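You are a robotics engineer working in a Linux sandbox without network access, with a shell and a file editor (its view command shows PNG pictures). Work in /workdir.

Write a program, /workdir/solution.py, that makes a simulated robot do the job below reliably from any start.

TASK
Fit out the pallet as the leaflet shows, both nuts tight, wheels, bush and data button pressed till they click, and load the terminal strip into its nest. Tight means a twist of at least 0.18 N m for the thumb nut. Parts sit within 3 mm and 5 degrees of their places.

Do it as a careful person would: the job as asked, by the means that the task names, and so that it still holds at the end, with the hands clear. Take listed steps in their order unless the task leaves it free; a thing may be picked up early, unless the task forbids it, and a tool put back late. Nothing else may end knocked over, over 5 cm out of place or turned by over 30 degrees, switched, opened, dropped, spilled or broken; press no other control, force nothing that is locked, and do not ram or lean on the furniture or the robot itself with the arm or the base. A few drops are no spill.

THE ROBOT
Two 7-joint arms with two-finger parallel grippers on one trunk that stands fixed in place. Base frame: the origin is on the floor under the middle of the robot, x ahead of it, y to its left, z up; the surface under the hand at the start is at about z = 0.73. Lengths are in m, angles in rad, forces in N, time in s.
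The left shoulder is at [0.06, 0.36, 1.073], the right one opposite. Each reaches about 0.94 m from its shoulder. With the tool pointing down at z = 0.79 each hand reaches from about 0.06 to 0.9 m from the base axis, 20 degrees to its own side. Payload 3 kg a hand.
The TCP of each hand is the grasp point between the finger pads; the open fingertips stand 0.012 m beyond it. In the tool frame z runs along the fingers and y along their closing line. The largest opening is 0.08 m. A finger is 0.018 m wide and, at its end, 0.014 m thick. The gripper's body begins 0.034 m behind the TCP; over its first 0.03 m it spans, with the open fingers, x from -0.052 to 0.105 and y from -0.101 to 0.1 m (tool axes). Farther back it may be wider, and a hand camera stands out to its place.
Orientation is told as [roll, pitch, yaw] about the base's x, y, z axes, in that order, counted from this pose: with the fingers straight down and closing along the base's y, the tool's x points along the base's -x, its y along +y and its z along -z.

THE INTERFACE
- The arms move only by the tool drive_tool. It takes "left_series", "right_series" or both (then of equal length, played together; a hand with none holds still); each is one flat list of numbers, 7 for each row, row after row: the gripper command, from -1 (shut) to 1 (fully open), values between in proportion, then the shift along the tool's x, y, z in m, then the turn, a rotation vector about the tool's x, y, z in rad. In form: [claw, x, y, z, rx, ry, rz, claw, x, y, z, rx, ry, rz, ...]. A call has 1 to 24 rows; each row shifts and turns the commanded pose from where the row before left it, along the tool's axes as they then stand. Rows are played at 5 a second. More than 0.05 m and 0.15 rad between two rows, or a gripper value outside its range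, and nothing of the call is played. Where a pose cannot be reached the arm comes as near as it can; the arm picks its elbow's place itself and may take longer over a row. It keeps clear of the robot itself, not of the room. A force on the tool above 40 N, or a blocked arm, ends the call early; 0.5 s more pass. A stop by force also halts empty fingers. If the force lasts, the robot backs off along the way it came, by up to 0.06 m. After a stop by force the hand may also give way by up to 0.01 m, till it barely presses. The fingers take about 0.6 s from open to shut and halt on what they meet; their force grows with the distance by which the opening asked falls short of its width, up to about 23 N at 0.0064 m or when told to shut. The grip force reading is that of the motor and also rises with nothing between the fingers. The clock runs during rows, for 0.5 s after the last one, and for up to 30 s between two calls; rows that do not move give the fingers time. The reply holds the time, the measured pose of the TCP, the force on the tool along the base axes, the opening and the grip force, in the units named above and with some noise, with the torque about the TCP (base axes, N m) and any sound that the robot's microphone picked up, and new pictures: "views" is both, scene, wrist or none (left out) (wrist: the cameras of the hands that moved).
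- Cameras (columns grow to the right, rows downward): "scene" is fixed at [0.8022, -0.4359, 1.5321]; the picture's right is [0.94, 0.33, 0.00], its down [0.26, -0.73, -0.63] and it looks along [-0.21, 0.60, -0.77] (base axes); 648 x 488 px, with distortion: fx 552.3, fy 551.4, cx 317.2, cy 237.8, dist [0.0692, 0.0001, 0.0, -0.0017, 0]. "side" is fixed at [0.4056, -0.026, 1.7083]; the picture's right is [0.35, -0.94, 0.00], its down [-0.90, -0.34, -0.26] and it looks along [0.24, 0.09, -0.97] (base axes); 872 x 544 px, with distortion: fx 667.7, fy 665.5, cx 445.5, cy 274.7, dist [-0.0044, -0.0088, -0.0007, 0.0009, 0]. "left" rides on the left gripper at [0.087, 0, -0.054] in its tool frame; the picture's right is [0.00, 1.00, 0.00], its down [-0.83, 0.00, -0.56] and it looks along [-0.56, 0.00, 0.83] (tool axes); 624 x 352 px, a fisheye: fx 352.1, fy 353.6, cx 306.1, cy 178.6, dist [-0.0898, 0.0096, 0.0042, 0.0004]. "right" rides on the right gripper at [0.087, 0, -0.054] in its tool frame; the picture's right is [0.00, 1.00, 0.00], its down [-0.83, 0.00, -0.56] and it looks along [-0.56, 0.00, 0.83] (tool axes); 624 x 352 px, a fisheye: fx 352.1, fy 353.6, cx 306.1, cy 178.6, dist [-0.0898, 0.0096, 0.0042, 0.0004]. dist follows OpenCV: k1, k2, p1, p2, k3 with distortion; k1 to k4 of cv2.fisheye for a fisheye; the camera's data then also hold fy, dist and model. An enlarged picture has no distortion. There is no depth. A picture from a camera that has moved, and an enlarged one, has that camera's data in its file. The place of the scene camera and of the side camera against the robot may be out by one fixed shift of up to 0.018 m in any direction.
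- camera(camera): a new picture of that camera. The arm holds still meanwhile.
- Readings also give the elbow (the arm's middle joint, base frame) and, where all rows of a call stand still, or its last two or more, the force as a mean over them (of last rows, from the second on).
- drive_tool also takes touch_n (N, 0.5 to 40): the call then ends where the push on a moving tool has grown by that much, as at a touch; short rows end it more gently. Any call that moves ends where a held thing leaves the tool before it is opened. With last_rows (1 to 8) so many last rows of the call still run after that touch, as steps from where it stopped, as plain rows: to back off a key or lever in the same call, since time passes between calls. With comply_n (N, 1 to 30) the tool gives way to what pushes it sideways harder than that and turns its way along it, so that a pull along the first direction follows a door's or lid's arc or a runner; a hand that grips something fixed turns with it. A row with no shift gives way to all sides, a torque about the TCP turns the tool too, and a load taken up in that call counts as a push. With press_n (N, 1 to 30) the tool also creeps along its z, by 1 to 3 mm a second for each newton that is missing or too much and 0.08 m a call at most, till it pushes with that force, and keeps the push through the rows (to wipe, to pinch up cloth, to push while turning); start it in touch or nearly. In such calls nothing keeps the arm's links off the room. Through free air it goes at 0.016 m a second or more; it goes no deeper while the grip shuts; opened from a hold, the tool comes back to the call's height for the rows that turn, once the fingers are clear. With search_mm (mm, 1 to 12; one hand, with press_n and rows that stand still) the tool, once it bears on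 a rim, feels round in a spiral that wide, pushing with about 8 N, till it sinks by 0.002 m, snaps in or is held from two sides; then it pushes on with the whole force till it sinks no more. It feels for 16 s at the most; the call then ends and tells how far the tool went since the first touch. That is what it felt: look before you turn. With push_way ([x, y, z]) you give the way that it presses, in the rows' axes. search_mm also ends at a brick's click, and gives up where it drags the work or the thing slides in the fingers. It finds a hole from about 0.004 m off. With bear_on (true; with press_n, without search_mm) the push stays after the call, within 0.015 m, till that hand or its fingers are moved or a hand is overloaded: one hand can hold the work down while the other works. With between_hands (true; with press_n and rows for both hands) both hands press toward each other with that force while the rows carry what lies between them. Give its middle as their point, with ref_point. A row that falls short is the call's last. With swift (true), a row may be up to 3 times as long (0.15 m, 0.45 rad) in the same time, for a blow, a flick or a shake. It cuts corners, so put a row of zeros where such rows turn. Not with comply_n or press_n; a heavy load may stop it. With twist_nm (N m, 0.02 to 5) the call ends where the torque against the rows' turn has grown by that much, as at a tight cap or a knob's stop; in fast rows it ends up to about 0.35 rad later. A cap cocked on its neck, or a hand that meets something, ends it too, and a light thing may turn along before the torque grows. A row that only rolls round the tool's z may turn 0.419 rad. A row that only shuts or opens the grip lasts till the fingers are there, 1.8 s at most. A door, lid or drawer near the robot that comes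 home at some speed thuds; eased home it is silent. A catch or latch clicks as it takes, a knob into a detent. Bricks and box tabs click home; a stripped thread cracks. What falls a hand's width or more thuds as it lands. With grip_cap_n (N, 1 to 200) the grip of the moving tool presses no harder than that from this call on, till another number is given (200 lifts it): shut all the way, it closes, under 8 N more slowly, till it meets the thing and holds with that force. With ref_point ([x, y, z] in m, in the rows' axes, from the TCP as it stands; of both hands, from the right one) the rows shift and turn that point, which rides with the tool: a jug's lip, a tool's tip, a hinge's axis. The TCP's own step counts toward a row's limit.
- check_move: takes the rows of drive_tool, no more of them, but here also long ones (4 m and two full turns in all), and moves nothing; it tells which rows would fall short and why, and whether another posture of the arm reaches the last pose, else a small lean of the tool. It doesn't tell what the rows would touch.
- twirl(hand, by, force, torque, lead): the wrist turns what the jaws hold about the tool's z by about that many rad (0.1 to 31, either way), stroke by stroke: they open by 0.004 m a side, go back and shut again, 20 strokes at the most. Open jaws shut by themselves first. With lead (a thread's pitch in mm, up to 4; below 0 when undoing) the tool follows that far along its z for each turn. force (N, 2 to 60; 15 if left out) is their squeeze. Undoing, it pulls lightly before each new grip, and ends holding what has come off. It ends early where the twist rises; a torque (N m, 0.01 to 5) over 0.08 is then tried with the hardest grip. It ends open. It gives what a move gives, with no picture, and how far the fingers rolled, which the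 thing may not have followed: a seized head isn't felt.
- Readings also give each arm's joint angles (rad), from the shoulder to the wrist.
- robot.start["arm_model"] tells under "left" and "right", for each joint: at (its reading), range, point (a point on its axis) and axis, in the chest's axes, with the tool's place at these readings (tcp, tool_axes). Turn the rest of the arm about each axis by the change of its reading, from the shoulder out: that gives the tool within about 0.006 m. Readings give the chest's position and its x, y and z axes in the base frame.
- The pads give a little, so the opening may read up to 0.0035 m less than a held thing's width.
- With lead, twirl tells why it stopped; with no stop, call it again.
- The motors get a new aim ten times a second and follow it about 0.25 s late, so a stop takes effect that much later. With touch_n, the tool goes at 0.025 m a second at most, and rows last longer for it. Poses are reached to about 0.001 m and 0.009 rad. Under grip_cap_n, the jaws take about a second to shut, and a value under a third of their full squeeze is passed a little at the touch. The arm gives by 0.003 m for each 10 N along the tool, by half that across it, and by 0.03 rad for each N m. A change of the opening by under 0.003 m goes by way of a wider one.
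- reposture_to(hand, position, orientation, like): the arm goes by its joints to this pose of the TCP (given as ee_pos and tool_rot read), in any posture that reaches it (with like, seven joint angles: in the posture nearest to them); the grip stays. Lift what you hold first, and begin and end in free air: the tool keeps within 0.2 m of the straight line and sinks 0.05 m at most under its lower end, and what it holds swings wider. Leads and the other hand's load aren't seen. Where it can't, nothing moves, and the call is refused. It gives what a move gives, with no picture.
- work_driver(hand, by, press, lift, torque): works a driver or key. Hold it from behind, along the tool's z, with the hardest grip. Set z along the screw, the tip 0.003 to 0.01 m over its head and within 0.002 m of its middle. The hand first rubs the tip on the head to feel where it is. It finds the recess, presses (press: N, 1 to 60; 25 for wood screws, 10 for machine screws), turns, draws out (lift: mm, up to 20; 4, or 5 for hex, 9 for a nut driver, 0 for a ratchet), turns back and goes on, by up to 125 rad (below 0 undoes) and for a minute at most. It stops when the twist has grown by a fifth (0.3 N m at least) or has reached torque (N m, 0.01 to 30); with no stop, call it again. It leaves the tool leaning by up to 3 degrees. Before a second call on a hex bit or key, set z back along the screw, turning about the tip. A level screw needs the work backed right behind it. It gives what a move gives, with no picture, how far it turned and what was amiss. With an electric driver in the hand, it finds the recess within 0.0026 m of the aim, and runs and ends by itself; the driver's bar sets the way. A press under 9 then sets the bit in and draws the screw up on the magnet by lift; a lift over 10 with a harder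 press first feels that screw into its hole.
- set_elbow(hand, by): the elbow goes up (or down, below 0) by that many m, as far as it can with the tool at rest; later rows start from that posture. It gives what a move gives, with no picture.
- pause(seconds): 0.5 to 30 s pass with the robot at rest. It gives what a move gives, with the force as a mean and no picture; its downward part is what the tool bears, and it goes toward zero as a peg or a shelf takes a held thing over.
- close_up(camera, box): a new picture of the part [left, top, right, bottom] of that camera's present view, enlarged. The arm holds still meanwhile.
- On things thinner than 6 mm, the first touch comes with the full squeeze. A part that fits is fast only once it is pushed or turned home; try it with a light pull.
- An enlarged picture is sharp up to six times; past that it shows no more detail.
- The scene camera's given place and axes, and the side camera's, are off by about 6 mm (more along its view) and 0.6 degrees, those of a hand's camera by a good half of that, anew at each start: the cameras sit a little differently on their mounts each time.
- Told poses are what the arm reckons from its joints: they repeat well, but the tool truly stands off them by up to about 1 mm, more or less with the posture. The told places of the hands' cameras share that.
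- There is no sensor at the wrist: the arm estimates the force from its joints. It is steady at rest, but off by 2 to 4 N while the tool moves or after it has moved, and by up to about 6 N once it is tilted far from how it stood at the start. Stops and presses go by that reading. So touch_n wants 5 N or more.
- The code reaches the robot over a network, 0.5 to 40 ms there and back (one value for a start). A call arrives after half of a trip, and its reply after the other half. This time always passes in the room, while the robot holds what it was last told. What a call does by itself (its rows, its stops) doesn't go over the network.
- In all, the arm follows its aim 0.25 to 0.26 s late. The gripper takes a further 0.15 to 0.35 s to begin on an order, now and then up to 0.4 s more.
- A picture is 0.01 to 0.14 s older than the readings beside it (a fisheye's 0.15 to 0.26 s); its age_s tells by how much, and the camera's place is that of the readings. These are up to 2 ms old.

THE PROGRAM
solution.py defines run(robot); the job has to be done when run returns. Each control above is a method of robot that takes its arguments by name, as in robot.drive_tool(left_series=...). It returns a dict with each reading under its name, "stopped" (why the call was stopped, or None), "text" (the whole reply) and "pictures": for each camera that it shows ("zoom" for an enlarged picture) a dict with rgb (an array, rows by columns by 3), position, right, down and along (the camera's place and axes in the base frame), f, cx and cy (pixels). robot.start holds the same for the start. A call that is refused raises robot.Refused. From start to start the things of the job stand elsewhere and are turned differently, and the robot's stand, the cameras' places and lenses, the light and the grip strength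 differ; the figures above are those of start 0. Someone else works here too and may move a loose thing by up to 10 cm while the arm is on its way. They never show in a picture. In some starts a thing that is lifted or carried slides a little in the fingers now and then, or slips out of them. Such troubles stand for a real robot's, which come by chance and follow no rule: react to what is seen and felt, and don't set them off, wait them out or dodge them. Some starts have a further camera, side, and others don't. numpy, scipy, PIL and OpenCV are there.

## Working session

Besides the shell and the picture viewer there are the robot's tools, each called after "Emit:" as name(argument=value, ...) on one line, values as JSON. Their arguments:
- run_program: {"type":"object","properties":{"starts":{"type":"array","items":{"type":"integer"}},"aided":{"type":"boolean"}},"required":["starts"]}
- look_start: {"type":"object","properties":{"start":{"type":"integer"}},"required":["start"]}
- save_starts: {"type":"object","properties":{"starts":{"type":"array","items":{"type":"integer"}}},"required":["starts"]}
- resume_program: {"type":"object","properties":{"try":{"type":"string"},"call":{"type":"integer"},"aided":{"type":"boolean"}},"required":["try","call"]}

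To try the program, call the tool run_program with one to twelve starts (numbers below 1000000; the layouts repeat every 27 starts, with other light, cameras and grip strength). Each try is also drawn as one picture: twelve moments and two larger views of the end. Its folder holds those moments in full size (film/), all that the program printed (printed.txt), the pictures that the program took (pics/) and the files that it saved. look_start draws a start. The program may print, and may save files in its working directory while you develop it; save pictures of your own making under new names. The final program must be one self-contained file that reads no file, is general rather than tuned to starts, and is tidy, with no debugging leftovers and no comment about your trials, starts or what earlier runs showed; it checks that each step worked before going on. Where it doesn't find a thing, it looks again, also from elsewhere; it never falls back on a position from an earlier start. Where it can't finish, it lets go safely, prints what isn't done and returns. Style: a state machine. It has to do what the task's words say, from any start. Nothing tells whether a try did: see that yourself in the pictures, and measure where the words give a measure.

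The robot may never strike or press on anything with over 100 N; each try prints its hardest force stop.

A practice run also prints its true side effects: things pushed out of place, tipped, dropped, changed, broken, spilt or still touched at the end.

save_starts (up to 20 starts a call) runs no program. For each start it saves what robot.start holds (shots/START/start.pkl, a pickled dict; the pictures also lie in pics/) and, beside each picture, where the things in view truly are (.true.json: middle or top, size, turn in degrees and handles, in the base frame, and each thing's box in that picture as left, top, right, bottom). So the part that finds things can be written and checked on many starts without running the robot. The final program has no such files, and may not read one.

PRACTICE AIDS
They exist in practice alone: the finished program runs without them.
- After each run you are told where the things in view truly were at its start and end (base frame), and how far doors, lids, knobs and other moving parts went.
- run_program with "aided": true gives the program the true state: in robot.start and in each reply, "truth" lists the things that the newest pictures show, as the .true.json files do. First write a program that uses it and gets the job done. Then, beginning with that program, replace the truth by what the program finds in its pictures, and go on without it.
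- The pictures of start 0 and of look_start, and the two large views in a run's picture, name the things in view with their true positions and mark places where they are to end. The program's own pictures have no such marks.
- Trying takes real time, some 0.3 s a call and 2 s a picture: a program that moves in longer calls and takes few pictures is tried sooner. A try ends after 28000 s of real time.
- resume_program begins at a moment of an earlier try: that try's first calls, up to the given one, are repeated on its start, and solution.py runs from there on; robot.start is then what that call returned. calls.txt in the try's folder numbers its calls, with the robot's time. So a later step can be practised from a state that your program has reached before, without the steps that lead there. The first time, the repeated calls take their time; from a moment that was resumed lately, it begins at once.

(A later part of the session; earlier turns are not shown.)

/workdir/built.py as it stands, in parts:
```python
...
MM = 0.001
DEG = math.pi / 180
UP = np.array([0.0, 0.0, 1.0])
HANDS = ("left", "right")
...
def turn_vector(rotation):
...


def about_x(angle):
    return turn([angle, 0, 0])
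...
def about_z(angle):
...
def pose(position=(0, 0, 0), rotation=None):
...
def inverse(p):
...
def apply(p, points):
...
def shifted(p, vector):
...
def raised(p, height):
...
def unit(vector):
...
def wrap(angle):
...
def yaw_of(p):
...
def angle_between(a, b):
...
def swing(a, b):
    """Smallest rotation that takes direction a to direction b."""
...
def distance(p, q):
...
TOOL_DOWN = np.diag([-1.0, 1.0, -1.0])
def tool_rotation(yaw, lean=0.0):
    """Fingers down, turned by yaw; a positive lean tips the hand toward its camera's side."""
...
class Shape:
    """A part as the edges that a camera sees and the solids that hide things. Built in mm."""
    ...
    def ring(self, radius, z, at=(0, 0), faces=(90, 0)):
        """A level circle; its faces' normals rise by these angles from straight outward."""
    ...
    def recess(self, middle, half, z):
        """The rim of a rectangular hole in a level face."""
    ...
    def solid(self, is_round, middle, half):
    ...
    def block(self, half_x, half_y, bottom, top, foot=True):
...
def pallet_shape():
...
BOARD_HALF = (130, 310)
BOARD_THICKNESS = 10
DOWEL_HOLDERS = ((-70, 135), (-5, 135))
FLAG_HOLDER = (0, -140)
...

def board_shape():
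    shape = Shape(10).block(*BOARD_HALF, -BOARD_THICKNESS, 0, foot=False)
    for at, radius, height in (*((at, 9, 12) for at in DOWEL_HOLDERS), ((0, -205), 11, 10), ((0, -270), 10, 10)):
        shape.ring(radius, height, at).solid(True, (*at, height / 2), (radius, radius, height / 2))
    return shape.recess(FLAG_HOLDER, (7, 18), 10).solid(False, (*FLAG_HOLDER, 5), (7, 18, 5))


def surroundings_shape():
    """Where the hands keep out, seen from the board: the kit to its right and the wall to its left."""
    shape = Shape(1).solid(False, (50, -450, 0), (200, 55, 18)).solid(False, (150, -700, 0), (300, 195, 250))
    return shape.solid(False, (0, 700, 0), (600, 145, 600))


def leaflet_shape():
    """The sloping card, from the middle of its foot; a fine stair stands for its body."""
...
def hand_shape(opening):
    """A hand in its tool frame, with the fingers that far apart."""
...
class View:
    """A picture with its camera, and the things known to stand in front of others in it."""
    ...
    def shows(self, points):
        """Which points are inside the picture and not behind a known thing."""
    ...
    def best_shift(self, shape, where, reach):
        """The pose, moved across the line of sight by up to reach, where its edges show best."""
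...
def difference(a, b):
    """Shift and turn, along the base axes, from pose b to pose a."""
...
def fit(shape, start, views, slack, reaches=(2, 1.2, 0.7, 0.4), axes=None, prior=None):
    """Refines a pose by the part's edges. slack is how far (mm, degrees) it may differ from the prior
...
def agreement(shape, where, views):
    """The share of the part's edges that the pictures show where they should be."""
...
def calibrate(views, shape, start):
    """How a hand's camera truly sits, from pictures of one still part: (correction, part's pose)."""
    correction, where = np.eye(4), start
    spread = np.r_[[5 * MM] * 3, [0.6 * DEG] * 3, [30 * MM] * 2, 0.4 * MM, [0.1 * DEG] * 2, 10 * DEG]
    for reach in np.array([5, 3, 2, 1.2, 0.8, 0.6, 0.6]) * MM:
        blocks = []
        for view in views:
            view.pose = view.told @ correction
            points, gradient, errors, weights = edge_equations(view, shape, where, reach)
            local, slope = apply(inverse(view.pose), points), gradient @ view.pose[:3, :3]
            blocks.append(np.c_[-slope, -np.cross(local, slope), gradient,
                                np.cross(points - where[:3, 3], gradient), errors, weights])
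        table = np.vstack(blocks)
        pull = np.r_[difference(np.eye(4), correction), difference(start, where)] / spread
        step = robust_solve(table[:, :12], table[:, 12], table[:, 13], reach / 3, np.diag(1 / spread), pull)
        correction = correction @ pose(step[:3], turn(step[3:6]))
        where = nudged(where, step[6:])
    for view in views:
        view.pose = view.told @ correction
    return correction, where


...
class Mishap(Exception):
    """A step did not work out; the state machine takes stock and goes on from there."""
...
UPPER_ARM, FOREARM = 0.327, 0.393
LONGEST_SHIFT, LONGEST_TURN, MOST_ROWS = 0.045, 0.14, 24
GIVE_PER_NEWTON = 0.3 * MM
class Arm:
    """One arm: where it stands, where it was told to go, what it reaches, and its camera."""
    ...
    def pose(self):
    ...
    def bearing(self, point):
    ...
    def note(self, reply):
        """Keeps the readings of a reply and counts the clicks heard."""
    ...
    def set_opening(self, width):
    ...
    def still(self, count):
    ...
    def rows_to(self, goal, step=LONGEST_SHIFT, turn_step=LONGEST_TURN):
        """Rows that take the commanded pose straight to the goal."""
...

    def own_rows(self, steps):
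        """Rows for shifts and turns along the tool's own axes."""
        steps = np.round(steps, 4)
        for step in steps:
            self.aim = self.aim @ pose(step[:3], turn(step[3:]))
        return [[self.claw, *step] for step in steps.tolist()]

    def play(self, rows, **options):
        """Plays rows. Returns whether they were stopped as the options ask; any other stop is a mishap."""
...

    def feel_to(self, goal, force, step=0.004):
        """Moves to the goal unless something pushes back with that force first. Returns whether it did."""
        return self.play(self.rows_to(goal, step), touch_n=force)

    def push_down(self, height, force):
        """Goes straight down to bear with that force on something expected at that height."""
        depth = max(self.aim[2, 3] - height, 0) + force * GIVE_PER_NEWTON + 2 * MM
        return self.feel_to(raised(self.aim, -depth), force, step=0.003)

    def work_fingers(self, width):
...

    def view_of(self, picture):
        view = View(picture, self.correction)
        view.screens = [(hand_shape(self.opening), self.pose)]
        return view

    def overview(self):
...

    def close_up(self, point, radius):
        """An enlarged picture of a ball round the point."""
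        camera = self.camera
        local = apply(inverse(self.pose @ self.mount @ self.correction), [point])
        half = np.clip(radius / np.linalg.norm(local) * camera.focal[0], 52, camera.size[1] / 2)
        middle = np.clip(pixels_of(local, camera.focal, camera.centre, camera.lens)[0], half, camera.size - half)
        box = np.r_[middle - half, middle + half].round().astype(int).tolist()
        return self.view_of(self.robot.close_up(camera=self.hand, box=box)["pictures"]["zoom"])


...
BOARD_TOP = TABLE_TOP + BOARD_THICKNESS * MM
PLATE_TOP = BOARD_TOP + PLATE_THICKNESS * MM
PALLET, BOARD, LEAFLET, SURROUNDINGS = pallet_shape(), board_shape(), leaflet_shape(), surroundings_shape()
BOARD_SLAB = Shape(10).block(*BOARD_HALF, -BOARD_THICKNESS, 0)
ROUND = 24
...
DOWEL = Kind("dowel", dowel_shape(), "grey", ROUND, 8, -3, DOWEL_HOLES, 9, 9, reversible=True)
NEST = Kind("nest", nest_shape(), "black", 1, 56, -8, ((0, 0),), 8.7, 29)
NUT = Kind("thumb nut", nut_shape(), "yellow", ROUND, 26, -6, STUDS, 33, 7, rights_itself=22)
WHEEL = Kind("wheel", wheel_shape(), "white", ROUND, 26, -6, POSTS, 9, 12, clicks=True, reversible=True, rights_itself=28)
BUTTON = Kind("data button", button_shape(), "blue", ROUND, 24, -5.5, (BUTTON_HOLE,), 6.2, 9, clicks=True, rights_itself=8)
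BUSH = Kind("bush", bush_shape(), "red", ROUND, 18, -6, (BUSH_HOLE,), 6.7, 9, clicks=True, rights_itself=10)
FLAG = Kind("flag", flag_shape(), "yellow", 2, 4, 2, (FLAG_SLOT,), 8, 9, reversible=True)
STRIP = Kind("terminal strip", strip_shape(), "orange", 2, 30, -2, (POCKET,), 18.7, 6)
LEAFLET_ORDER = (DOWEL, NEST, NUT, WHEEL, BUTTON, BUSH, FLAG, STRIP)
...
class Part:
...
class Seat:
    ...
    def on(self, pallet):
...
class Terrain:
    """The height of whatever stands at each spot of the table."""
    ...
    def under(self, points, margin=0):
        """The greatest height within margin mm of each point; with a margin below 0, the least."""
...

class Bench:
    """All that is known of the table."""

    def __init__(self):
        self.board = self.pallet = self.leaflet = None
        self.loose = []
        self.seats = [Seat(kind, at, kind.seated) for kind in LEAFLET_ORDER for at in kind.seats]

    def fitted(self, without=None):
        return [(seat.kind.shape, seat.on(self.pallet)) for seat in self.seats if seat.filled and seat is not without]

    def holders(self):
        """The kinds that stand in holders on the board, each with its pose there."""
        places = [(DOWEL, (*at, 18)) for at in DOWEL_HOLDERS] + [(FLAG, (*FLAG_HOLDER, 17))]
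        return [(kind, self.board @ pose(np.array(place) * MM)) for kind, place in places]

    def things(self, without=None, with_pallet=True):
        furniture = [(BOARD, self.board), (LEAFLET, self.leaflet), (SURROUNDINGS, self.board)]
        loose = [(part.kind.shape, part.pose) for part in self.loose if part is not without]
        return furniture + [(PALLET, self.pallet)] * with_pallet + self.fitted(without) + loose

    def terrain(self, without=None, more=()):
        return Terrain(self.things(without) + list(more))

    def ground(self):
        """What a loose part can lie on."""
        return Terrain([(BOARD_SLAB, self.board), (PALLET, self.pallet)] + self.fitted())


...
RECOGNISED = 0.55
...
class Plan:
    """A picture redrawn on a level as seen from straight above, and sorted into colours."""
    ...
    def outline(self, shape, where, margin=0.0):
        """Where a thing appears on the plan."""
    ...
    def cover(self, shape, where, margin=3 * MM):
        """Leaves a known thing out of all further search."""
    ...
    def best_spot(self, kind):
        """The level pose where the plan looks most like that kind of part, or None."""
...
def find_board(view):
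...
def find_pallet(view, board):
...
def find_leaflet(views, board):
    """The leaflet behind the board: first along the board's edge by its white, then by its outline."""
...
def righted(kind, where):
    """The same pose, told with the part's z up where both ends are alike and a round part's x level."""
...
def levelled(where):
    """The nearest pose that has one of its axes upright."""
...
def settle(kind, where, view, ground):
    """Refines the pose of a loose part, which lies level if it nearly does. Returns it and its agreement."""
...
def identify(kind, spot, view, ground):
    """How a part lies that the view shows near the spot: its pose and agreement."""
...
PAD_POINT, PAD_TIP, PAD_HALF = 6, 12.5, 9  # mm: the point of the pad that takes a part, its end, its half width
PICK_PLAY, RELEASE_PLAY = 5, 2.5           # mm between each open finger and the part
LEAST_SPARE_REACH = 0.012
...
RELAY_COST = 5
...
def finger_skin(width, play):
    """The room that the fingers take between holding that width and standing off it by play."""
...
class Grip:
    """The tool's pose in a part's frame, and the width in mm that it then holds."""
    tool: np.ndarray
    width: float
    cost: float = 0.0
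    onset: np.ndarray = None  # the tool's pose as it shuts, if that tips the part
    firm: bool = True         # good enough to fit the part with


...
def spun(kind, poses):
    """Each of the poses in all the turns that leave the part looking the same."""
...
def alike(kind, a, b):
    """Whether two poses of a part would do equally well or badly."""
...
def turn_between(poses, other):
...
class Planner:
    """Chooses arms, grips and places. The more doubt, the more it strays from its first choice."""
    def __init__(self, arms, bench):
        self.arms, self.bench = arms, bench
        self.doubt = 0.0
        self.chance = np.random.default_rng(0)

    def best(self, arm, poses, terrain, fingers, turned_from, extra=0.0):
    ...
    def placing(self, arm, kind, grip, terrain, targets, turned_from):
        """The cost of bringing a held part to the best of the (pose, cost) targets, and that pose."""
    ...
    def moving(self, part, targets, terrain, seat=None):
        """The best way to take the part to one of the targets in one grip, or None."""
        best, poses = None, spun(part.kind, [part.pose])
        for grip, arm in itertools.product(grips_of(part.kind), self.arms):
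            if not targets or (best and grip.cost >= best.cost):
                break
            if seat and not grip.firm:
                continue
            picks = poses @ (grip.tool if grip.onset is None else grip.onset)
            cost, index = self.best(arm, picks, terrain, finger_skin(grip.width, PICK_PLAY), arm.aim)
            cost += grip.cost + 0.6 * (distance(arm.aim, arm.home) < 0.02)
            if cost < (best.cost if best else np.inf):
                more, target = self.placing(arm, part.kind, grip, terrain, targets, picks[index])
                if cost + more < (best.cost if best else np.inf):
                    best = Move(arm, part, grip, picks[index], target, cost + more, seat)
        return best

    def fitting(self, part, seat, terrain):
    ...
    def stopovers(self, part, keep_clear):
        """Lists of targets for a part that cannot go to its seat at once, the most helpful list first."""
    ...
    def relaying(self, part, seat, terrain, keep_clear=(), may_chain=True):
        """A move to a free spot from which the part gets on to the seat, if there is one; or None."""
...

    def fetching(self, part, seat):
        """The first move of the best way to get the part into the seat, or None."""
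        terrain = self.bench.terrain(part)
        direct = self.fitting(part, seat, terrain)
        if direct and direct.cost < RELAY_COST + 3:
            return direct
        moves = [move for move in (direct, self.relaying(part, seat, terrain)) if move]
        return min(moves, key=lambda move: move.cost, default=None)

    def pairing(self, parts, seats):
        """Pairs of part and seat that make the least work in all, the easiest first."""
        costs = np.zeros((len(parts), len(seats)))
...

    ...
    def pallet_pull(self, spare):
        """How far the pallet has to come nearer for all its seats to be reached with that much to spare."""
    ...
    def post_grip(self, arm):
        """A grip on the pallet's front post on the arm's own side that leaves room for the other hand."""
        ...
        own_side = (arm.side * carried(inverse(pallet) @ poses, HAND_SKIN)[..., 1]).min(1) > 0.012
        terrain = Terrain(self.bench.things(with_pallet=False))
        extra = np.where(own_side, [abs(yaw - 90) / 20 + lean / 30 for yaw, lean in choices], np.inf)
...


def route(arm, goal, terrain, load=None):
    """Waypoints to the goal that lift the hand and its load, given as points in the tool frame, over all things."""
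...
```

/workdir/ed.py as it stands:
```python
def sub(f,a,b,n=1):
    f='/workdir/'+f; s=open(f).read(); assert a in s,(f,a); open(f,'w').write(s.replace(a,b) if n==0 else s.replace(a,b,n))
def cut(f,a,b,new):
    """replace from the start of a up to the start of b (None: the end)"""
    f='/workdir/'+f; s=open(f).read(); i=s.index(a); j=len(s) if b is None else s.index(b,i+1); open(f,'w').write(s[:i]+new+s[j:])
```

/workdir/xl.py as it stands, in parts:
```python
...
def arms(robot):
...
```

```bash
cd /workdir && python - <<'E'
from ed import *
cut('src/b_shapes.py','def board_shape():','def surroundings_shape():','''def holders_shape():
    shape = Shape(10)
    for at, radius, height in (*((at, 9, 12) for at in DOWEL_HOLDERS), ((0, -205), 11, 10), ((0, -270), 10, 10)):
        shape.ring(radius, height, at).solid(True, (*at, height / 2), (radius, radius, height / 2))
    return shape.recess(FLAG_HOLDER, (7, 18), 10).solid(False, (*FLAG_HOLDER, 5), (7, 18, 5))


def board_shape():
    return holders_shape().block(*BOARD_HALF, -BOARD_THICKNESS, 0, foot=False)


''')
sub('src/e_bench.py','''PALLET, BOARD, LEAFLET, SURROUNDINGS = pallet_shape(), board_shape(), leaflet_shape(), surroundings_shape()
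''','''PALLET, BOARD, HOLDERS = pallet_shape(), board_shape(), holders_shape()
LEAFLET, SURROUNDINGS = leaflet_shape(), surroundings_shape()
''')
sub('src/e_bench.py','''min(-1)



class Bench''','''min(-1)


class Bench''')
cut('src/e_bench.py','    def things(self','    def terrain(self','''    def near_things(self, without=None):
        """What stands on the board, less one part or seat."""
        loose = [(part.kind.shape, part.pose) for part in self.loose if part is not without]
        return [(HOLDERS, self.board), (PALLET, self.pallet)] + self.fitted(without) + loose

    def things(self, without=None):
        if self.board is None:
            return []
        return [(BOARD_SLAB, self.board), (LEAFLET, self.leaflet), (SURROUNDINGS, self.board)] + self.near_things(without)

    def open_seats(self, kind):
        return [seat for seat in self.seats if seat.kind is kind and not seat.filled]

    def parts(self, kind):
        return [part for part in self.loose if part.kind is kind]

    def missing(self):
        """The kinds of which fewer parts are known than are still needed."""
        return [kind for kind in LEAFLET_ORDER if len(self.parts(kind)) < len(self.open_seats(kind))]

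    def enter(self, part):
        """Notes a part. Of two that would stand in one place, or of too many, the less clear is dropped."""
        kept = []
        for other in sorted([*self.loose, part], key=lambda known: -known.score):
            apart = all(distance(other.pose, known.pose) > 0.3 * (other.kind.width + known.kind.width) * MM for known in kept)
            if apart and sum(known.kind is other.kind for known in kept) < len(self.open_seats(other.kind)):
                kept.append(other)
        self.loose = kept

''')
sub('src/g_planning.py','Terrain(self.bench.things(with_pallet=False))','Terrain([thing for thing in self.bench.things() if thing[0] is not PALLET])')
# the play at the pick goes with the move
sub('src/g_planning.py','PICK_PLAY, RELEASE_PLAY = 5, 2.5           # mm between each open finger and the part','PICK_PLAYS, RELEASE_PLAY = (5, 2), 2.5     # mm between each open finger and the part')
sub('src/g_planning.py','''    cost: float
    seat: Seat = None
''','''    cost: float
    play: float
    seat: Seat = None
''')
sub('src/g_planning.py','finger_skin(grip.width, PICK_PLAY)','finger_skin(grip.width, self.play)')
sub('src/g_planning.py','target, cost + more, seat)','target, cost + more, self.play, seat)')
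sub('src/g_planning.py','''        self.doubt = 0.0
''','''        self.doubt = 0.0
        self.play = PICK_PLAYS[0]
''')
cut('src/g_planning.py','    def fetching(self','    def pairing(self','''    def fetching(self, part, seat, keep_clear=()):
        """The first move of the best way to get the part into the seat or, with no seat, out of the way."""
        terrain = self.bench.terrain(part)
        for self.play in PICK_PLAYS:
            moves = [seat and self.fitting(part, seat, terrain)]
            if not moves[0] or moves[0].cost > RELAY_COST + 3:
                moves.append(self.relaying(part, seat, terrain, keep_clear))
            if any(moves):
                break
        self.play = PICK_PLAYS[0]
        return min(filter(None, moves), key=lambda move: move.cost, default=None)

''')
cut('src/d_arm.py','    def feel_to(self','    def push_down(self','''    def feel_to(self, goal, force, step=0.004):
        """Moves to the goal unless something pushes back with that force first. Returns whether it did."""
        way = unit(difference(goal, self.aim)[:3])
        touched = self.play(self.rows_to(goal, step), touch_n=force)
        if touched:
            self.aim = shifted(goal, way * (way @ difference(self.pose, goal)[:3]))
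        return touched

''')
sub('src/d_arm.py','''    def view_of(self, picture):
        view = View(picture, self.correction)
        view.screens = [(hand_shape(self.opening), self.pose)]
        return view
''','''    def view_of(self, picture, screens=()):
        view = View(picture, self.correction)
        view.screens = [(hand_shape(self.opening), self.pose), *screens]
        return view
''')
sub('src/d_arm.py','''    def close_up(self, point, radius):
        """An enlarged picture of a ball round the point."""''','''    def close_up(self, point, radius, screens=()):
        """An enlarged picture of a ball round the point, with the things that may hide some of it."""''')
sub('src/d_arm.py','["pictures"]["zoom"])','["pictures"]["zoom"], screens)')
E
cat > src/h_job.py <<'E'


# ---------------------------------------------------------------- looking round the table

# Where a hand's camera looks over the board from: its place in the board's frame.
FIRST_STATIONS = ((-0.21, 0.27, 0.36), (-0.21, 0, 0.36), (-0.21, -0.24, 0.36))
FURTHER_STATIONS = ((-0.2, -0.36, 0.27), (-0.2, -0.12, 0.27), (-0.2, 0.12, 0.27), (-0.2, 0.36, 0.27),
                    (-0.09, 0.3, 0.3), (-0.09, 0, 0.3), (-0.09, -0.3, 0.3))
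SEARCH_ORDER = (NEST, STRIP, NUT, BUTTON, BUSH, WHEEL, FLAG, DOWEL)


def matched(kind, where, like):
    """Of all poses in which a part looks as it does in the first, the nearest to the second."""
    if kind.reversible and where[:3, 2] @ like[:3, 2] < 0:
        where = where @ pose(rotation=about_x(math.pi))
    if kind.spins == ROUND:
        return pose(where[:3, 3], swing(like[:3, 2], where[:3, 2]) @ like[:3, :3])
    poses = spun(kind, [where])
    return poses[turn_between(poses, like).argmin()]


def misfit(kind, where, like):
    """How far, and by what angle, a part is from a pose."""
    change = difference(matched(kind, where, like), like)
    return np.linalg.norm(change[:3]), np.linalg.norm(change[3:])


def look_again(arm, bench, part):
    """The part as the arm's camera now sees it near its known place."""
    kind, ground = part.kind, bench.ground()
    view = arm.close_up(part.pose[:3, 3], kind.radius + 12 * MM, bench.near_things(part))
    guesses = [settle(kind, start, view, ground) for start in (part.pose, view.best_shift(kind.shape, part.pose, 6 * MM))]
    if max(score for _, score in guesses) < 0.75:
        guesses.append(identify(kind, part.pose, view, ground))
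    return Part(kind, *max(guesses, key=lambda guess: guess[1]))


def search_holders(arm, bench, overview):
    for kind, where in bench.holders():
        known = any(distance(where, part.pose) < 0.01 for part in bench.loose)
        if not known and kind in bench.missing() and overview.shows(apply(where, kind.shape.skin)).all():
            view = arm.close_up(where[:3, 3], kind.radius + 12 * MM, bench.near_things())
            start = view.best_shift(kind.shape, where, 4 * MM)
            found = Part(kind, *settle(kind, start, view, bench.ground()))
            if found.score >= RECOGNISED and found.tilt < 15 * DEG:
                bench.enter(found)


def search_table(arm, bench, overview, everywhere):
    """Takes a close look at whatever has the colour and size of a part that is needed."""
    middle, half = ((0.04, 0.02), (0.22, 0.53)) if everywhere else ((0.015, 0.055), (0.185, 0.445))
    plan = Plan(overview, apply(bench.board, [*middle, 6 * MM]), half, MM)
    for shape, where in bench.near_things() + [(LEAFLET, bench.leaflet)]:
        if shape is HOLDERS or shape is LEAFLET or shape is PALLET and not everywhere:
            plan.cover(shape, where)
    known = [(part.kind.shape, part.pose) for part in bench.loose if part.score > 0.8 or part.kind in (DOWEL, FLAG)]
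    for shape, where in bench.fitted() + known:
        plan.cover(shape, where)
    ground = bench.ground()
    for kind in SEARCH_ORDER:
        unsure = len(bench.open_seats(kind)) - sum(shape is kind.shape for shape, _ in known)
        for _ in range(unsure + 2 if unsure and (everywhere or kind not in (DOWEL, FLAG)) else 0):
            spot = plan.best_spot(kind)
            if spot is None or unsure == 0:
                break
            view = arm.close_up(spot[:3, 3], kind.radius + 12 * MM, [(HOLDERS, bench.board), (PALLET, bench.pallet)])
            found = Part(kind, *identify(kind, spot, view, ground))
            plan.colours[kind.colour] &= ~plan.outline(kind.shape, spot, 2 * MM)
            if found.score >= RECOGNISED:
                bench.enter(found)
                plan.cover(kind.shape, found.pose)
                unsure -= found.score > 0.8


def measure_pallet(arm, bench, point, screens=()):
    """Takes a wide picture round the point, and refines the pallet's pose by it. Returns the view."""
    view = arm.close_up(point, 0.11, [*bench.fitted(), *screens])
    level = pose([*bench.pallet[:2, 3], PLATE_TOP], about_z(yaw_of(bench.pallet)))
    where, score = fit(PALLET, level, [view], (3, 3, 0.6, 0.1, 0.1, 1.5), (4, 2.5, 1.5, 1, 0.6, 0.4))
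    if score < 0.4:
        raise Mishap("the pallet is not where it was")
    bench.pallet = where
    return view


def measure_seated(view, bench, seat):
    """The part that the view shows in a seat."""
    view.screens = view.screens[:1] + bench.near_things(seat)
    return Part(seat.kind, *fit(seat.kind.shape, seat.on(bench.pallet), [view], (1, 1, 1.5, 2, 2, 2), (1.5, 1, 0.6, 0.4)))


def sits_right(part, bench, seat):
    shift, angle = misfit(part.kind, part.pose, seat.on(bench.pallet))
    return part.score > 0.45 and shift < 2.5 * MM and angle < 4.5 * DEG


def measure_held(arm, kind, held):
    """How a part sits in the fingers, in the tool's frame, given how it was thought to; or None."""
    tool = arm.pose
    where = tool @ held
    view = arm.close_up(where[:3, 3], kind.radius + 6 * MM)
    where, score = fit(kind.shape, where, [view], (2, 0.4, 0.5, 1, 5, 1), (2, 1.2, 0.7, 0.4), axes=tool[:3, :3])
    return inverse(tool) @ matched(kind, where, tool @ held) if score > 0.4 else None


# ---------------------------------------------------------------- the state machine

class State(Enum):
    FIND_KIT = auto()
    CALIBRATE = auto()
    SURVEY = auto()
    CHOOSE = auto()
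    PULL_PALLET = auto()
    APPROACH = auto()
    GRASP = auto()
    CARRY = auto()
    INSERT = auto()
    SET_DOWN = auto()
    CHECK = auto()
    TIGHTEN = auto()
    INSPECT = auto()
    RECOVER = auto()
    FINISH = auto()
    END = auto()


MOST_MISHAPS = 12
NUT_RUN = 6            # mm that a nut goes down its stud till it is tight
NUT_GRIP_HEIGHT = 0.033
HALF_TURN = [[0, 0, 0.1 * MM, 0, 0, math.pi / 8]] * 8


class Job:
    """Each state is a method of the same name that does its step, checks it and returns the next state."""

    def __init__(self, robot):
        self.robot = robot
        self.readings = dict(robot.start, clicks=0)
        self.arms = [Arm(robot, hand, self.readings) for hand in HANDS]
        self.bench = Bench()
        self.planner = Planner(self.arms, self.bench)
        self.calibrated = False
        self.move = None  # the move under way
        self.held = None  # its part's pose in the tool's frame, while it is held
        self.tries = 0    # of the present step
        self.mishaps = 0

    def run(self):
        state = State.FIND_KIT
        while state is not State.END:
            try:
                state = getattr(self, state.name.lower())()
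            except (Mishap, self.robot.Refused) as trouble:
                print(f"{state.name}: {trouble}")
                self.mishaps += 1
                state = State.RECOVER if self.mishaps < MOST_MISHAPS + 3 else State.END
        undone = [seat.kind.name for seat in self.bench.seats if not seat.done]
        print("Not done: " + ", ".join(undone) if undone else "The pallet is fitted out.")

    def park(self, arm):
        if distance(arm.aim, arm.home) > 0.02:
            arm.move(*route(arm, arm.home, self.bench.terrain()))

    def travel(self, arm, goal, load=None):
        """Brings one hand over all things to the goal and to rest, with the other one out of its way."""
        for other in self.arms:
            if other is not arm:
                self.park(other)
        arm.move(*route(arm, goal, self.bench.terrain(), load), settle=3)

    def look_from(self, eye, side):
        """Puts the camera of the hand on that side at a place. Returns the arm and what it sees."""
        arm = self.arms[0 if side >= 0 else 1]
        arm.set_opening(0.08)
        self.travel(arm, pose(eye - TOOL_DOWN @ arm.mount[:3, 3], TOOL_DOWN))
        return arm, arm.overview()

    def look_at_pallet(self, arm, turn_by):
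        middle = self.bench.pallet[:3, 3]
        viewpoint = self.planner.viewpoint(arm, middle, 0.24, turn_by)
        if viewpoint is None:
            raise Mishap(f"the {arm.hand} hand has no view of the pallet")
        arm.set_opening(0.08)
        self.travel(arm, viewpoint)
        return middle

    def find_kit(self):
        for eye in np.array([(0.5, 0.085, 1.14), (0.56, 0.085, 1.2), (0.5, -0.12, 1.2), (0.5, 0.28, 1.2)]):
            _, view = self.look_from(eye, eye[1])
            board = find_board(view)
            pallet = None if board is None else find_pallet(view, board)
            if pallet is not None:
                self.bench.board, self.bench.pallet, self.bench.leaflet = board, pallet, find_leaflet([view], board)
                return State.SURVEY if self.calibrated else State.CALIBRATE
        raise Mishap("the kit's board and the pallet are not to be seen")

    def calibrate(self):
        for arm in reversed(self.arms):
            views = [arm.close_up(self.look_at_pallet(arm, turn_by), 0.11) for turn_by in (0, -1, 1)]
            start, _ = fit(PALLET, self.bench.pallet, views[:1], (10, 10, 0.1, 0.05, 0.05, 3), (12, 8, 5, 3))
            correction, pallet = calibrate(views, PALLET, pose([*start[:2, 3], PLATE_TOP], about_z(yaw_of(start))))
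            if agreement(PALLET, pallet, views) < 0.5:
                raise Mishap(f"the {arm.hand} camera's pictures of the pallet do not agree")
            arm.correction, self.bench.pallet = correction, pallet
        self.calibrated = True
        return State.SURVEY

    def survey(self):
        bench = self.bench
        bench.loose = []
        for station in FIRST_STATIONS + FURTHER_STATIONS:
            arm, view = self.look_from(apply(bench.board, station), station[1])
            if station in FIRST_STATIONS:
                bench.board = fit(BOARD, bench.board, [view], (5, 5, 0.1, 0.05, 0.05, 0.5), (8, 5, 3, 2))[0]
                bench.leaflet = fit(LEAFLET, bench.leaflet, [view], (4, 4, 0.1, 0.05, 0.05, 0.5), (8, 5, 3))[0]
            search_holders(arm, bench, view)
            search_table(arm, bench, view, everywhere=station not in FIRST_STATIONS)
            if not bench.missing():
                return State.CHOOSE
        raise Mishap("not found: " + ", ".join(kind.name for kind in bench.missing()))

    def choose(self):
        bench, planner = self.bench, self.planner
        seat = next((seat for seat in bench.seats if not seat.done), None)
        if seat is None:
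            return State.INSPECT
        if any(other.filled and not other.done for other in bench.seats):
            return State.TIGHTEN
        if not any(other.filled for other in bench.seats) and planner.pallet_pull(0.016):
            lane = [(PALLET, shifted(bench.pallet, [-planner.pallet_pull(0.024), 0, 0]))]
            in_lane = [part for part in bench.loose
                       if Terrain(lane).under(apply(part.pose, part.kind.shape.skin), 12).max() > BOARD_TOP]
            if not in_lane:
                return State.PULL_PALLET
            moves = (planner.fetching(part, None, lane) for part in in_lane)
        else:
            moves = (planner.fetching(*pair) for pair in planner.pairing(bench.parts(seat.kind), bench.open_seats(seat.kind)))
        self.move = next(filter(None, moves), None)
        if self.move is None:
            raise Mishap(f"there is no way to go on with the {seat.kind.name}")
        return State.APPROACH

    def pull_pallet(self):
        """Both hands lift the pallet by its front posts and bring it within easy reach."""
        bench, pull = self.bench, self.planner.pallet_pull(0.024)
        grips = [self.planner.post_grip(arm) for arm in self.arms]
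        if any(grip is None for grip in grips):
            raise Mishap("the pallet's posts are out of reach")
        self.park(self.arms[1])
        for arm, grip in zip(self.arms, grips):
            arm.set_opening(0.024)
            arm.move(*route(arm, raised(grip, 0.03), bench.terrain()), settle=3)
            if arm.feel_to(grip, 9):
                raise Mishap("a finger met something beside the pallet's post")
        for arm in self.arms:
            arm.work_fingers(0)
            if not 4 * MM < arm.opening < 10 * MM:
                raise Mishap("a hand missed the pallet's post")
        for shift, step in ((5 * MM * UP, 2 * MM), ([-pull, 0, 0], 5 * MM), (-5 * MM * UP, 2 * MM)):
            move_together(self.arms, shift, step)
        bench.pallet = shifted(bench.pallet, [-pull, 0, 0])
        for arm in self.arms:
            arm.work_fingers(0.018)
        move_together(self.arms, 0.05 * UP, 0.02)
        measure_pallet(self.arms[0], bench, self.look_at_pallet(self.arms[0], 0))
        return State.CHOOSE

    def approach(self):
        move = self.move
        arm, part = move.arm, move.part
        arm.set_opening((move.grip.width + 2 * move.play) * MM)
        self.travel(arm, raised(move.pick @ pose((0, 0, -0.025)), 0.025))
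        seen = look_again(arm, self.bench, part)
        if seen.score < 0.45:
            raise Mishap(f"the {part.kind.name} is not where it was")
        shift, angle = misfit(part.kind, seen.pose, part.pose)
        move.pick = matched(part.kind, seen.pose, part.pose) @ inverse(part.pose) @ move.pick
        part.pose = seen.pose
        self.tries += 1
        if (shift > 2.5 * MM or angle > 6 * DEG) and self.tries < 3:
            return State.CHOOSE
        return State.GRASP

    def grasp(self):
        move = self.move
        arm, kind = move.arm, move.part.kind
        self.tries = 0
        arm.move(raised(move.pick, 0.022), settle=2)
        if arm.feel_to(move.pick, 9):
            raise Mishap(f"a finger met something beside the {kind.name}")
        arm.work_fingers(0)
        if not self.holding():
            raise Mishap(f"the fingers missed the {kind.name}")
        self.bench.loose.remove(move.part)
        self.held = inverse(move.grip.tool)
        arm.move(raised(arm.aim, 0.016), step=0.004)
        return State.CARRY

    def holding(self):
        return -3.6 < self.move.arm.opening / MM - self.move.grip.width < 1.5

    def carry(self):
        """Brings the part over its target, and sees how the two lie to each other."""
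        move, bench = self.move, self.bench
        arm, kind = move.arm, move.part.kind
        skin = apply(self.held, kind.shape.skin)
        self.travel(arm, raised(move.target, (kind.travel + 12) * MM) @ inverse(self.held), skin)
        if not self.holding():
            raise Mishap(f"the {kind.name} slipped out of the fingers")
        held = measure_held(arm, kind, self.held)
        if held is None and move.seat:
            raise Mishap(f"the {kind.name} has shifted in the fingers")
        self.held = self.held if held is None else held
        if not move.seat:
            return State.SET_DOWN
        load = [(kind.shape, arm.pose @ self.held)]
        view = measure_pallet(arm, bench, move.target[:3, 3], load)
        target = move.seat.on(bench.pallet)
        if kind is STRIP:
            seat = next(seat for seat in bench.seats if seat.kind is NEST)
            view.screens = view.screens[:1] + load + bench.fitted(seat)
            nest, _ = fit(NEST.shape, seat.on(bench.pallet), [view], (0.7, 0.7, 0.2, 0.1, 0.1, 0.7), (1.2, 0.8, 0.5, 0.4))
            target = nest @ inverse(seat.on(bench.pallet)) @ target
        move.target = matched(kind, target, arm.pose @ self.held)
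        return State.INSERT

    def insert(self):
        move = self.move
        arm, kind, clicks = move.arm, move.part.kind, self.readings["clicks"]
        goal = move.target @ inverse(self.held)
        arm.move(raised(goal, (kind.travel + 4) * MM), settle=2)
        for force in (6, 12, 20, 28) if kind.clicks else (6, 12):
            arm.push_down(goal[2, 3], force)
            short = (arm.pose[2, 3] - goal[2, 3]) / MM
            if short > 0.7 * kind.travel and self.tries and force == 6:
                arm.play(arm.still(2), press_n=10, search_mm=3, push_way=(-arm.aim[2, :3]).tolist())
                short = (arm.pose[2, 3] - goal[2, 3]) / MM
            if self.readings["clicks"] > clicks if kind.clicks else short < 2:
                move.seat.filled, self.tries = True, 0
                self.let_go()
                return State.CHECK
            if short > 0.7 * kind.travel and force > 6:
                break
        arm.move(raised(arm.aim, (kind.travel + 5) * MM), step=0.005)
        self.tries += 1
        if self.tries > 2:
            raise Mishap(f"the {kind.name} does not go home")
        return State.CARRY

    def let_go(self):
        arm = self.move.arm
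        arm.work_fingers((self.move.grip.width + 2 * RELEASE_PLAY) * MM)
        self.held = None
        arm.move(raised(arm.aim, 0.015), raised(arm.aim, 0.045), step=0.012, settle=3)

    def set_down(self):
        move = self.move
        arm, kind = move.arm, move.part.kind
        goal = matched(kind, move.target, arm.pose @ self.held) @ inverse(self.held)
        arm.move(raised(goal, 0.015))
        arm.push_down(goal[2, 3], 6)
        self.let_go()
        part = Part(kind, righted(kind, levelled(move.target)))
        self.bench.loose.append(part)
        seen = look_again(arm, self.bench, part)
        if seen.score < 0.45:
            raise Mishap(f"the {kind.name} did not stay where it was put")
        part.pose = seen.pose
        return State.CHOOSE

    def check(self):
        bench, seat = self.bench, self.move.seat
        view = measure_pallet(self.move.arm, bench, seat.on(bench.pallet)[:3, 3])
        if not sits_right(measure_seated(view, bench, seat), bench, seat):
            raise Mishap(f"the {seat.kind.name} does not show in its seat")
        seat.done = seat.kind is not NUT
        return State.CHOOSE

    def tighten(self):
        bench = self.bench
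        seat = next(seat for seat in bench.seats if seat.filled and not seat.done)
        point = apply(bench.pallet, [*np.array(seat.at) * MM, NUT_GRIP_HEIGHT])
        arm = min(self.arms, key=lambda arm: np.linalg.norm(arm.shoulder - point))
        rotation = tool_rotation(arm.bearing(point) + arm.side * np.mean(arm.roll_range) + math.pi / 2)
        opening = (NUT.width + 2 * RELEASE_PLAY) * MM
        arm.set_opening(opening)
        self.travel(arm, raised(pose(point, rotation), 0.035))
        measure_pallet(arm, bench, point)
        start = pose(apply(bench.pallet, [*np.array(seat.at) * MM, NUT_GRIP_HEIGHT]), rotation)
        arm.move(raised(start, 0.02), settle=2)
        if arm.feel_to(start, 9):
            raise Mishap("a finger met something beside the thumb nut")
        for _ in range(18):
            arm.set_opening(0)
            resisted = arm.play(arm.still(1) + arm.own_rows(HALF_TURN), twist_nm=0.3)
            if not -3.6 < arm.opening / MM - NUT.width < 1.5:
                raise Mishap("the thumb nut is not in the fingers")
            arm.set_opening(opening)
            arm.play(arm.still(1) + arm.rows_back(start))
            if resisted and self.proves_tight(arm, start):
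                break
        else:
            if not self.proves_tight(arm, start):
                raise Mishap("the thumb nut does not come tight")
        arm.move(raised(start, 0.015), raised(start, 0.04), step=0.012, settle=3)
        seat.height = NUT.seated - NUT_RUN
        if not sits_right(measure_seated(measure_pallet(arm, bench, point), bench, seat), bench, seat):
            raise Mishap("the thumb nut is not down on the nest")
        seat.done = True
        return State.CHOOSE

    def proves_tight(self, arm, start):
        """Turns on slowly till the twist is ample or the fingers slip, and feels whether it stays high."""
        arm.work_fingers(0)
        ample = arm.play(arm.own_rows([[0, 0, 0, 0, 0, 0.06]] * 20), twist_nm=0.4)
        twists = []
        for _ in range(0 if ample else 10):
            arm.play(arm.own_rows([[0, 0, 0, 0, 0, 0.02]]))
            twists.append(arm.twist)
        arm.set_opening((NUT.width + 2 * RELEASE_PLAY) * MM)
        arm.play(arm.still(1) + arm.rows_back(start))
        return ample or np.mean(twists) > 0.11

    def inspect(self):
        """Looks the pallet over from several sides; a seat that is empty from all of them is opened again."""
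        bench = self.bench
        doubtful = [seat for seat in bench.seats if seat.filled]
        for arm, turn_by in itertools.product(self.arms, (0, -1, 1)):
            view = measure_pallet(arm, bench, self.look_at_pallet(arm, turn_by))
            doubtful = [seat for seat in doubtful if not sits_right(measure_seated(view, bench, seat), bench, seat)]
            if not doubtful:
                break
        for seat in bench.seats:
            seat.filled = seat.filled and seat not in doubtful
            seat.done = seat.filled and (seat.done or seat.kind is not NUT)
            seat.height = seat.height if seat.filled else seat.kind.seated
        return State.FINISH if all(seat.done for seat in bench.seats) else State.SURVEY

    def recover(self):
        """Puts down what is still held, gets the hands clear, and takes stock."""
        self.planner.doubt += 0.5
        self.tries = 0
        if self.held is not None and self.holding():
            return self.put_aside()
        self.held = None
        for arm in self.arms:
            if arm.pose[2, 3] < PLATE_TOP + 0.06:
                arm.work_fingers(max(arm.opening + 6 * MM, (arm.claw + 1) * 0.04))
                arm.move(raised(arm.aim, 0.05), step=0.012, settle=2)
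        if self.mishaps >= MOST_MISHAPS:
            return State.FINISH
        return State.INSPECT if any(seat.filled for seat in self.bench.seats) else State.FIND_KIT

    def put_aside(self):
        move, terrain = self.move, self.bench.terrain()
        for spots in self.planner.stopovers(move.part, ()):
            cost, target = self.planner.placing(move.arm, move.part.kind, move.grip, terrain, spots, move.arm.aim)
            if np.isfinite(cost):
                break
        else:
            target = move.pick @ inverse(move.grip.tool)
        move.target, move.seat = target, None
        return State.CARRY

    def finish(self):
        for arm in self.arms:
            self.park(arm)
        return State.END


def run(robot):
    Job(robot).run()
E
python - <<'E'
import sys; sys.path.insert(0,'/workdir')
from ed import *
sub('src/d_arm.py','''    def own_rows(self, steps):''','''    def rows_back(self, start):
        """Rows that undo a roll of up to half a turn about the tool's z, and end at the start."""
        angle = wrap(yaw_of(inverse(start) @ self.aim) - math.pi / 2) + math.pi / 2
        count = math.ceil(abs(angle) / LONGEST_ROLL + 1e-6)
        rows = self.own_rows([[0, 0, 0, 0, 0, -angle / count]] * count)
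        return rows + self.rows_to(start)

    def own_rows(self, steps):''')
sub('src/d_arm.py','LONGEST_SHIFT, LONGEST_TURN, MOST_ROWS = 0.045, 0.14, 24','LONGEST_SHIFT, LONGEST_TURN, LONGEST_ROLL, MOST_ROWS = 0.045, 0.14, 0.4, 24')
open('/workdir/src/d_arm.py','a').write('''

def move_together(arms, shift, step):
    """Shifts both hands alike."""
    rows = {arm.hand + "_series": arm.rows_to(shifted(arm.aim, shift), step) + arm.still(1) for arm in arms}
    count = max(map(len, rows.values()))
    series = {key: sum(own + own[-1:] * (count - len(own)), []) for key, own in rows.items()}
    if arms[0].note(arms[0].robot.drive_tool(**series))["stopped"]:
        for arm in arms:
            arm.aim = arm.pose
        raise Mishap("the hands were stopped as they moved together")
''')
sub('src/c_vision.py','np.array([5, 3, 2, 1.2, 0.8, 0.6, 0.6])','np.array([8, 5, 3, 2, 1.2, 0.8, 0.6, 0.6])')
E
cat > tail.py <<'E'


# ---- development logging (not part of the final program)
import time as _time, pickle as _pickle, traceback as _tb
np.set_printoptions(precision=1, suppress=True, linewidth=220)
_log = open('log.txt', 'w')
_S = dict(calls=0, t=0.0, pics=0, job=None, truth=[])
def L(*a): print(*a, file=_log, flush=True)
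def P(p): return f"{p[:3,3]*1e3} tilt {angle_between(p[:3,2],UP)/DEG:.1f} yaw {yaw_of(p)/DEG:.1f}"
class _Robot:
    def __init__(s, r): s.r = r; s.start = r.start; s.Refused = r.Refused
    def __getattr__(s, name):
        def call(**kw):
            _S['calls'] += 1
            rep = getattr(s.r, name)(**kw)
            _S['t'] = rep.get('time_s', _S['t'])
            if rep.get('pictures'): _S['pics'] += 1
            if rep.get('truth'): _S['truth'] = rep['truth']
            if name == 'drive_tool':
                h = 'left' if 'left_series' in kw else 'right'
                extra = [x for x in rep['text'].split('\n') if not re.match(r'(time_s|left_|right_|chest|truth|left joints|right joints|stops so far)', x.strip())]
                opts = {k: v for k, v in kw.items() if 'series' not in k}
                if opts or extra or abs(np.array(rep[h+'_wrist_force'])).max() > 7:
                    L(f"    [{_S['calls']}] {h[0]} {opts} {np.array(rep[h+'_ee_pos'])*1e3} F{np.array(rep[h+'_wrist_force'])} Tz {rep[h+'_ft_torque'][2]} op {rep[h+'_opening']*1e3:.1f}", ' | '.join(x[:110] for x in extra))
            return rep
        return call
def _wrap_state(name):
    f = getattr(Job, name)
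    def g(self):
        L(f"[{_S['calls']} p{_S['pics']}] {_S['t']:.0f}s cpu {_time.process_time():.0f} {name.upper()}")
        try: r = f(self)
        except Mishap as e: L('  MISHAP', e); raise
        m = self.move
        if name == 'choose' and r is State.APPROACH:
            ln = lambda p: angle_between(p[:3, 2], -UP) / DEG
            L(f"  {m.part.kind.name} {P(m.part.pose)} {m.arm.hand} -> {m.seat.at if m.seat else 'spot '+P(m.target)} cost {m.cost:.1f} w {m.grip.width:.1f} play {m.play} lean {ln(m.pick):.0f}/{ln(m.target@m.grip.tool):.0f}")
        if name == 'survey':
            for p in self.bench.loose: L('  ', p.kind.name, P(p.pose), f'{p.score:.2f}')
        if name in ('find_kit', 'survey', 'calibrate', 'pull_pallet'):
            b = self.bench; L('  board', P(b.board), 'pallet', P(b.pallet), 'leaflet', P(b.leaflet))
        if name == 'calibrate':
            for a in self.arms: L('  corr', a.correction[:3, 3] * 1e3, turn_vector(a.correction[:3, :3]) / DEG)
        if name == 'carry' and r is State.INSERT: L('  target', P(m.target), 'tool z goal %.1f' % ((m.target @ inverse(self.held))[2, 3] * 1e3))
        return r
    setattr(Job, name, g)
for _s in State:
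    if _s is not State.END: _wrap_state(_s.name.lower())
def _wrap(name, show):
    f = globals()[name]
    def g(*a, **k):
        r = f(*a, **k); L(f"  p{_S['pics']} {name}:", show(r, *a, **k)); return r
    globals()[name] = g
def _d(a, b): d = difference(a, b); return f"{d[:3]*1e3} {d[3:]/DEG}"
_wrap('look_again', lambda r, arm, b, part: f"{r.score:.2f} {_d(matched(r.kind, r.pose, part.pose), part.pose)}")
_wrap('identify', lambda r, kind, spot, *a: f"{kind.name} {r[1]:.2f} {P(r[0])} from {spot[:2,3]*1e3}")
_wrap('measure_seated', lambda r, view, b, seat: f"{seat.kind.name} {r.score:.2f} {_d(matched(r.kind, r.pose, seat.on(b.pallet)), seat.on(b.pallet))}")
_wrap('measure_pallet', lambda r, arm, b, *a: f"{P(b.pallet)} {agreement(PALLET, b.pallet, [r]):.2f}")
def _held(r, arm, kind, held):
    return ('None' if r is None else _d(r, held)) + f' op {arm.opening*1e3:.1f} gf {arm.readings[arm.hand+"_finger_force"]}'
_wrap('measure_held', _held)
_cu = Arm.close_up
def run(robot):
    job = _S['job'] = Job(_Robot(robot))
    try: job.run()
    except Exception: L(_tb.format_exc()); print(_tb.format_exc()[-600:])
    print(f"t {_S['t']:.0f} calls {_S['calls']} mishaps {job.mishaps} cpu {_time.process_time():.0f}")
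E
cat > mk.py <<'E'
"""builds solution.py: mk.py [final]"""
import dev,sys
src=dev.load('z')
if 'final' not in sys.argv: src+=open('/workdir/tail.py').read()
compile(src,'solution.py','exec'); open('/workdir/solution.py','w').write(src)
E
python mk.py; python -m pyflakes built.py 2>&1 | head; head -c 1500 runs/019_start0/calls.txt
```

```text
python3.13: No module named pyflakes
1 1.8 s drive_tool
2 6.2 s drive_tool
3 7.3 s drive_tool
4 8.3 s drive_tool
5 9.7 s drive_tool
6 11.3 s drive_tool
7 12.4 s drive_tool
8 13.6 s drive_tool
9 15.6 s drive_tool
10 16.8 s drive_tool
11 17.7 s drive_tool
12 19.6 s drive_tool
13 21.2 s drive_tool
14 22.3 s drive_tool
15 23.3 s drive_tool
16 25.9 s drive_tool
17 27.6 s drive_tool
18 28.7 s drive_tool
19 29.8 s drive_tool
20 30.5 s drive_tool
21 30.6 s close_up
22 32.9 s drive_tool
23 32.9 s close_up
24 35.3 s drive_tool
25 36.4 s drive_tool
26 37.3 s drive_tool
27 38.0 s drive_tool
28 41.7 s drive_tool
29 43.4 s drive_tool
30 44.5 s drive_tool
31 45.6 s drive_tool
32 45.6 s close_up
33 49.4 s drive_tool
34 49.4 s close_up
35 51.3 s drive_tool
36 52.0 s drive_tool
37 53.5 s drive_tool
38 55.1 s drive_tool
39 56.6 s drive_tool
40 58.1 s drive_tool
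41 59.6 s drive_tool
42 60.4 s drive_tool
43 60.4 s close_up
44 62.4 s drive_tool
45 63.3 s drive_tool
46 64.8 s drive_tool
47 68.3 s drive_tool
48 70.2 s drive_tool
49 71.3 s drive_tool
50 73.6 s drive_tool
51 75.3 s drive_tool
52 76.0 s drive_tool
53 78.2 s drive_tool
54 81.3 s drive_tool
55 84.0 s drive_tool
56 86.8 s drive_tool
57 89.5 s drive_tool
58 92.2 s drive_tool
59 95.0 s drive_tool
60 98.0 s drive_tool
61 100.7 s drive_tool
62 103.4 s drive_tool
63 106.2 s drive_tool
64 109.0 s drive_tool
65 111.7 s drive_tool
66 114.4 s drive_tool
67 117.1 s drive_tool
68 119.8 s drive_tool
69 122.6 s drive_tool
70 125.3 s drive_tool
71 128.1 s drive_tool
72 130.8 s drive_tool
```

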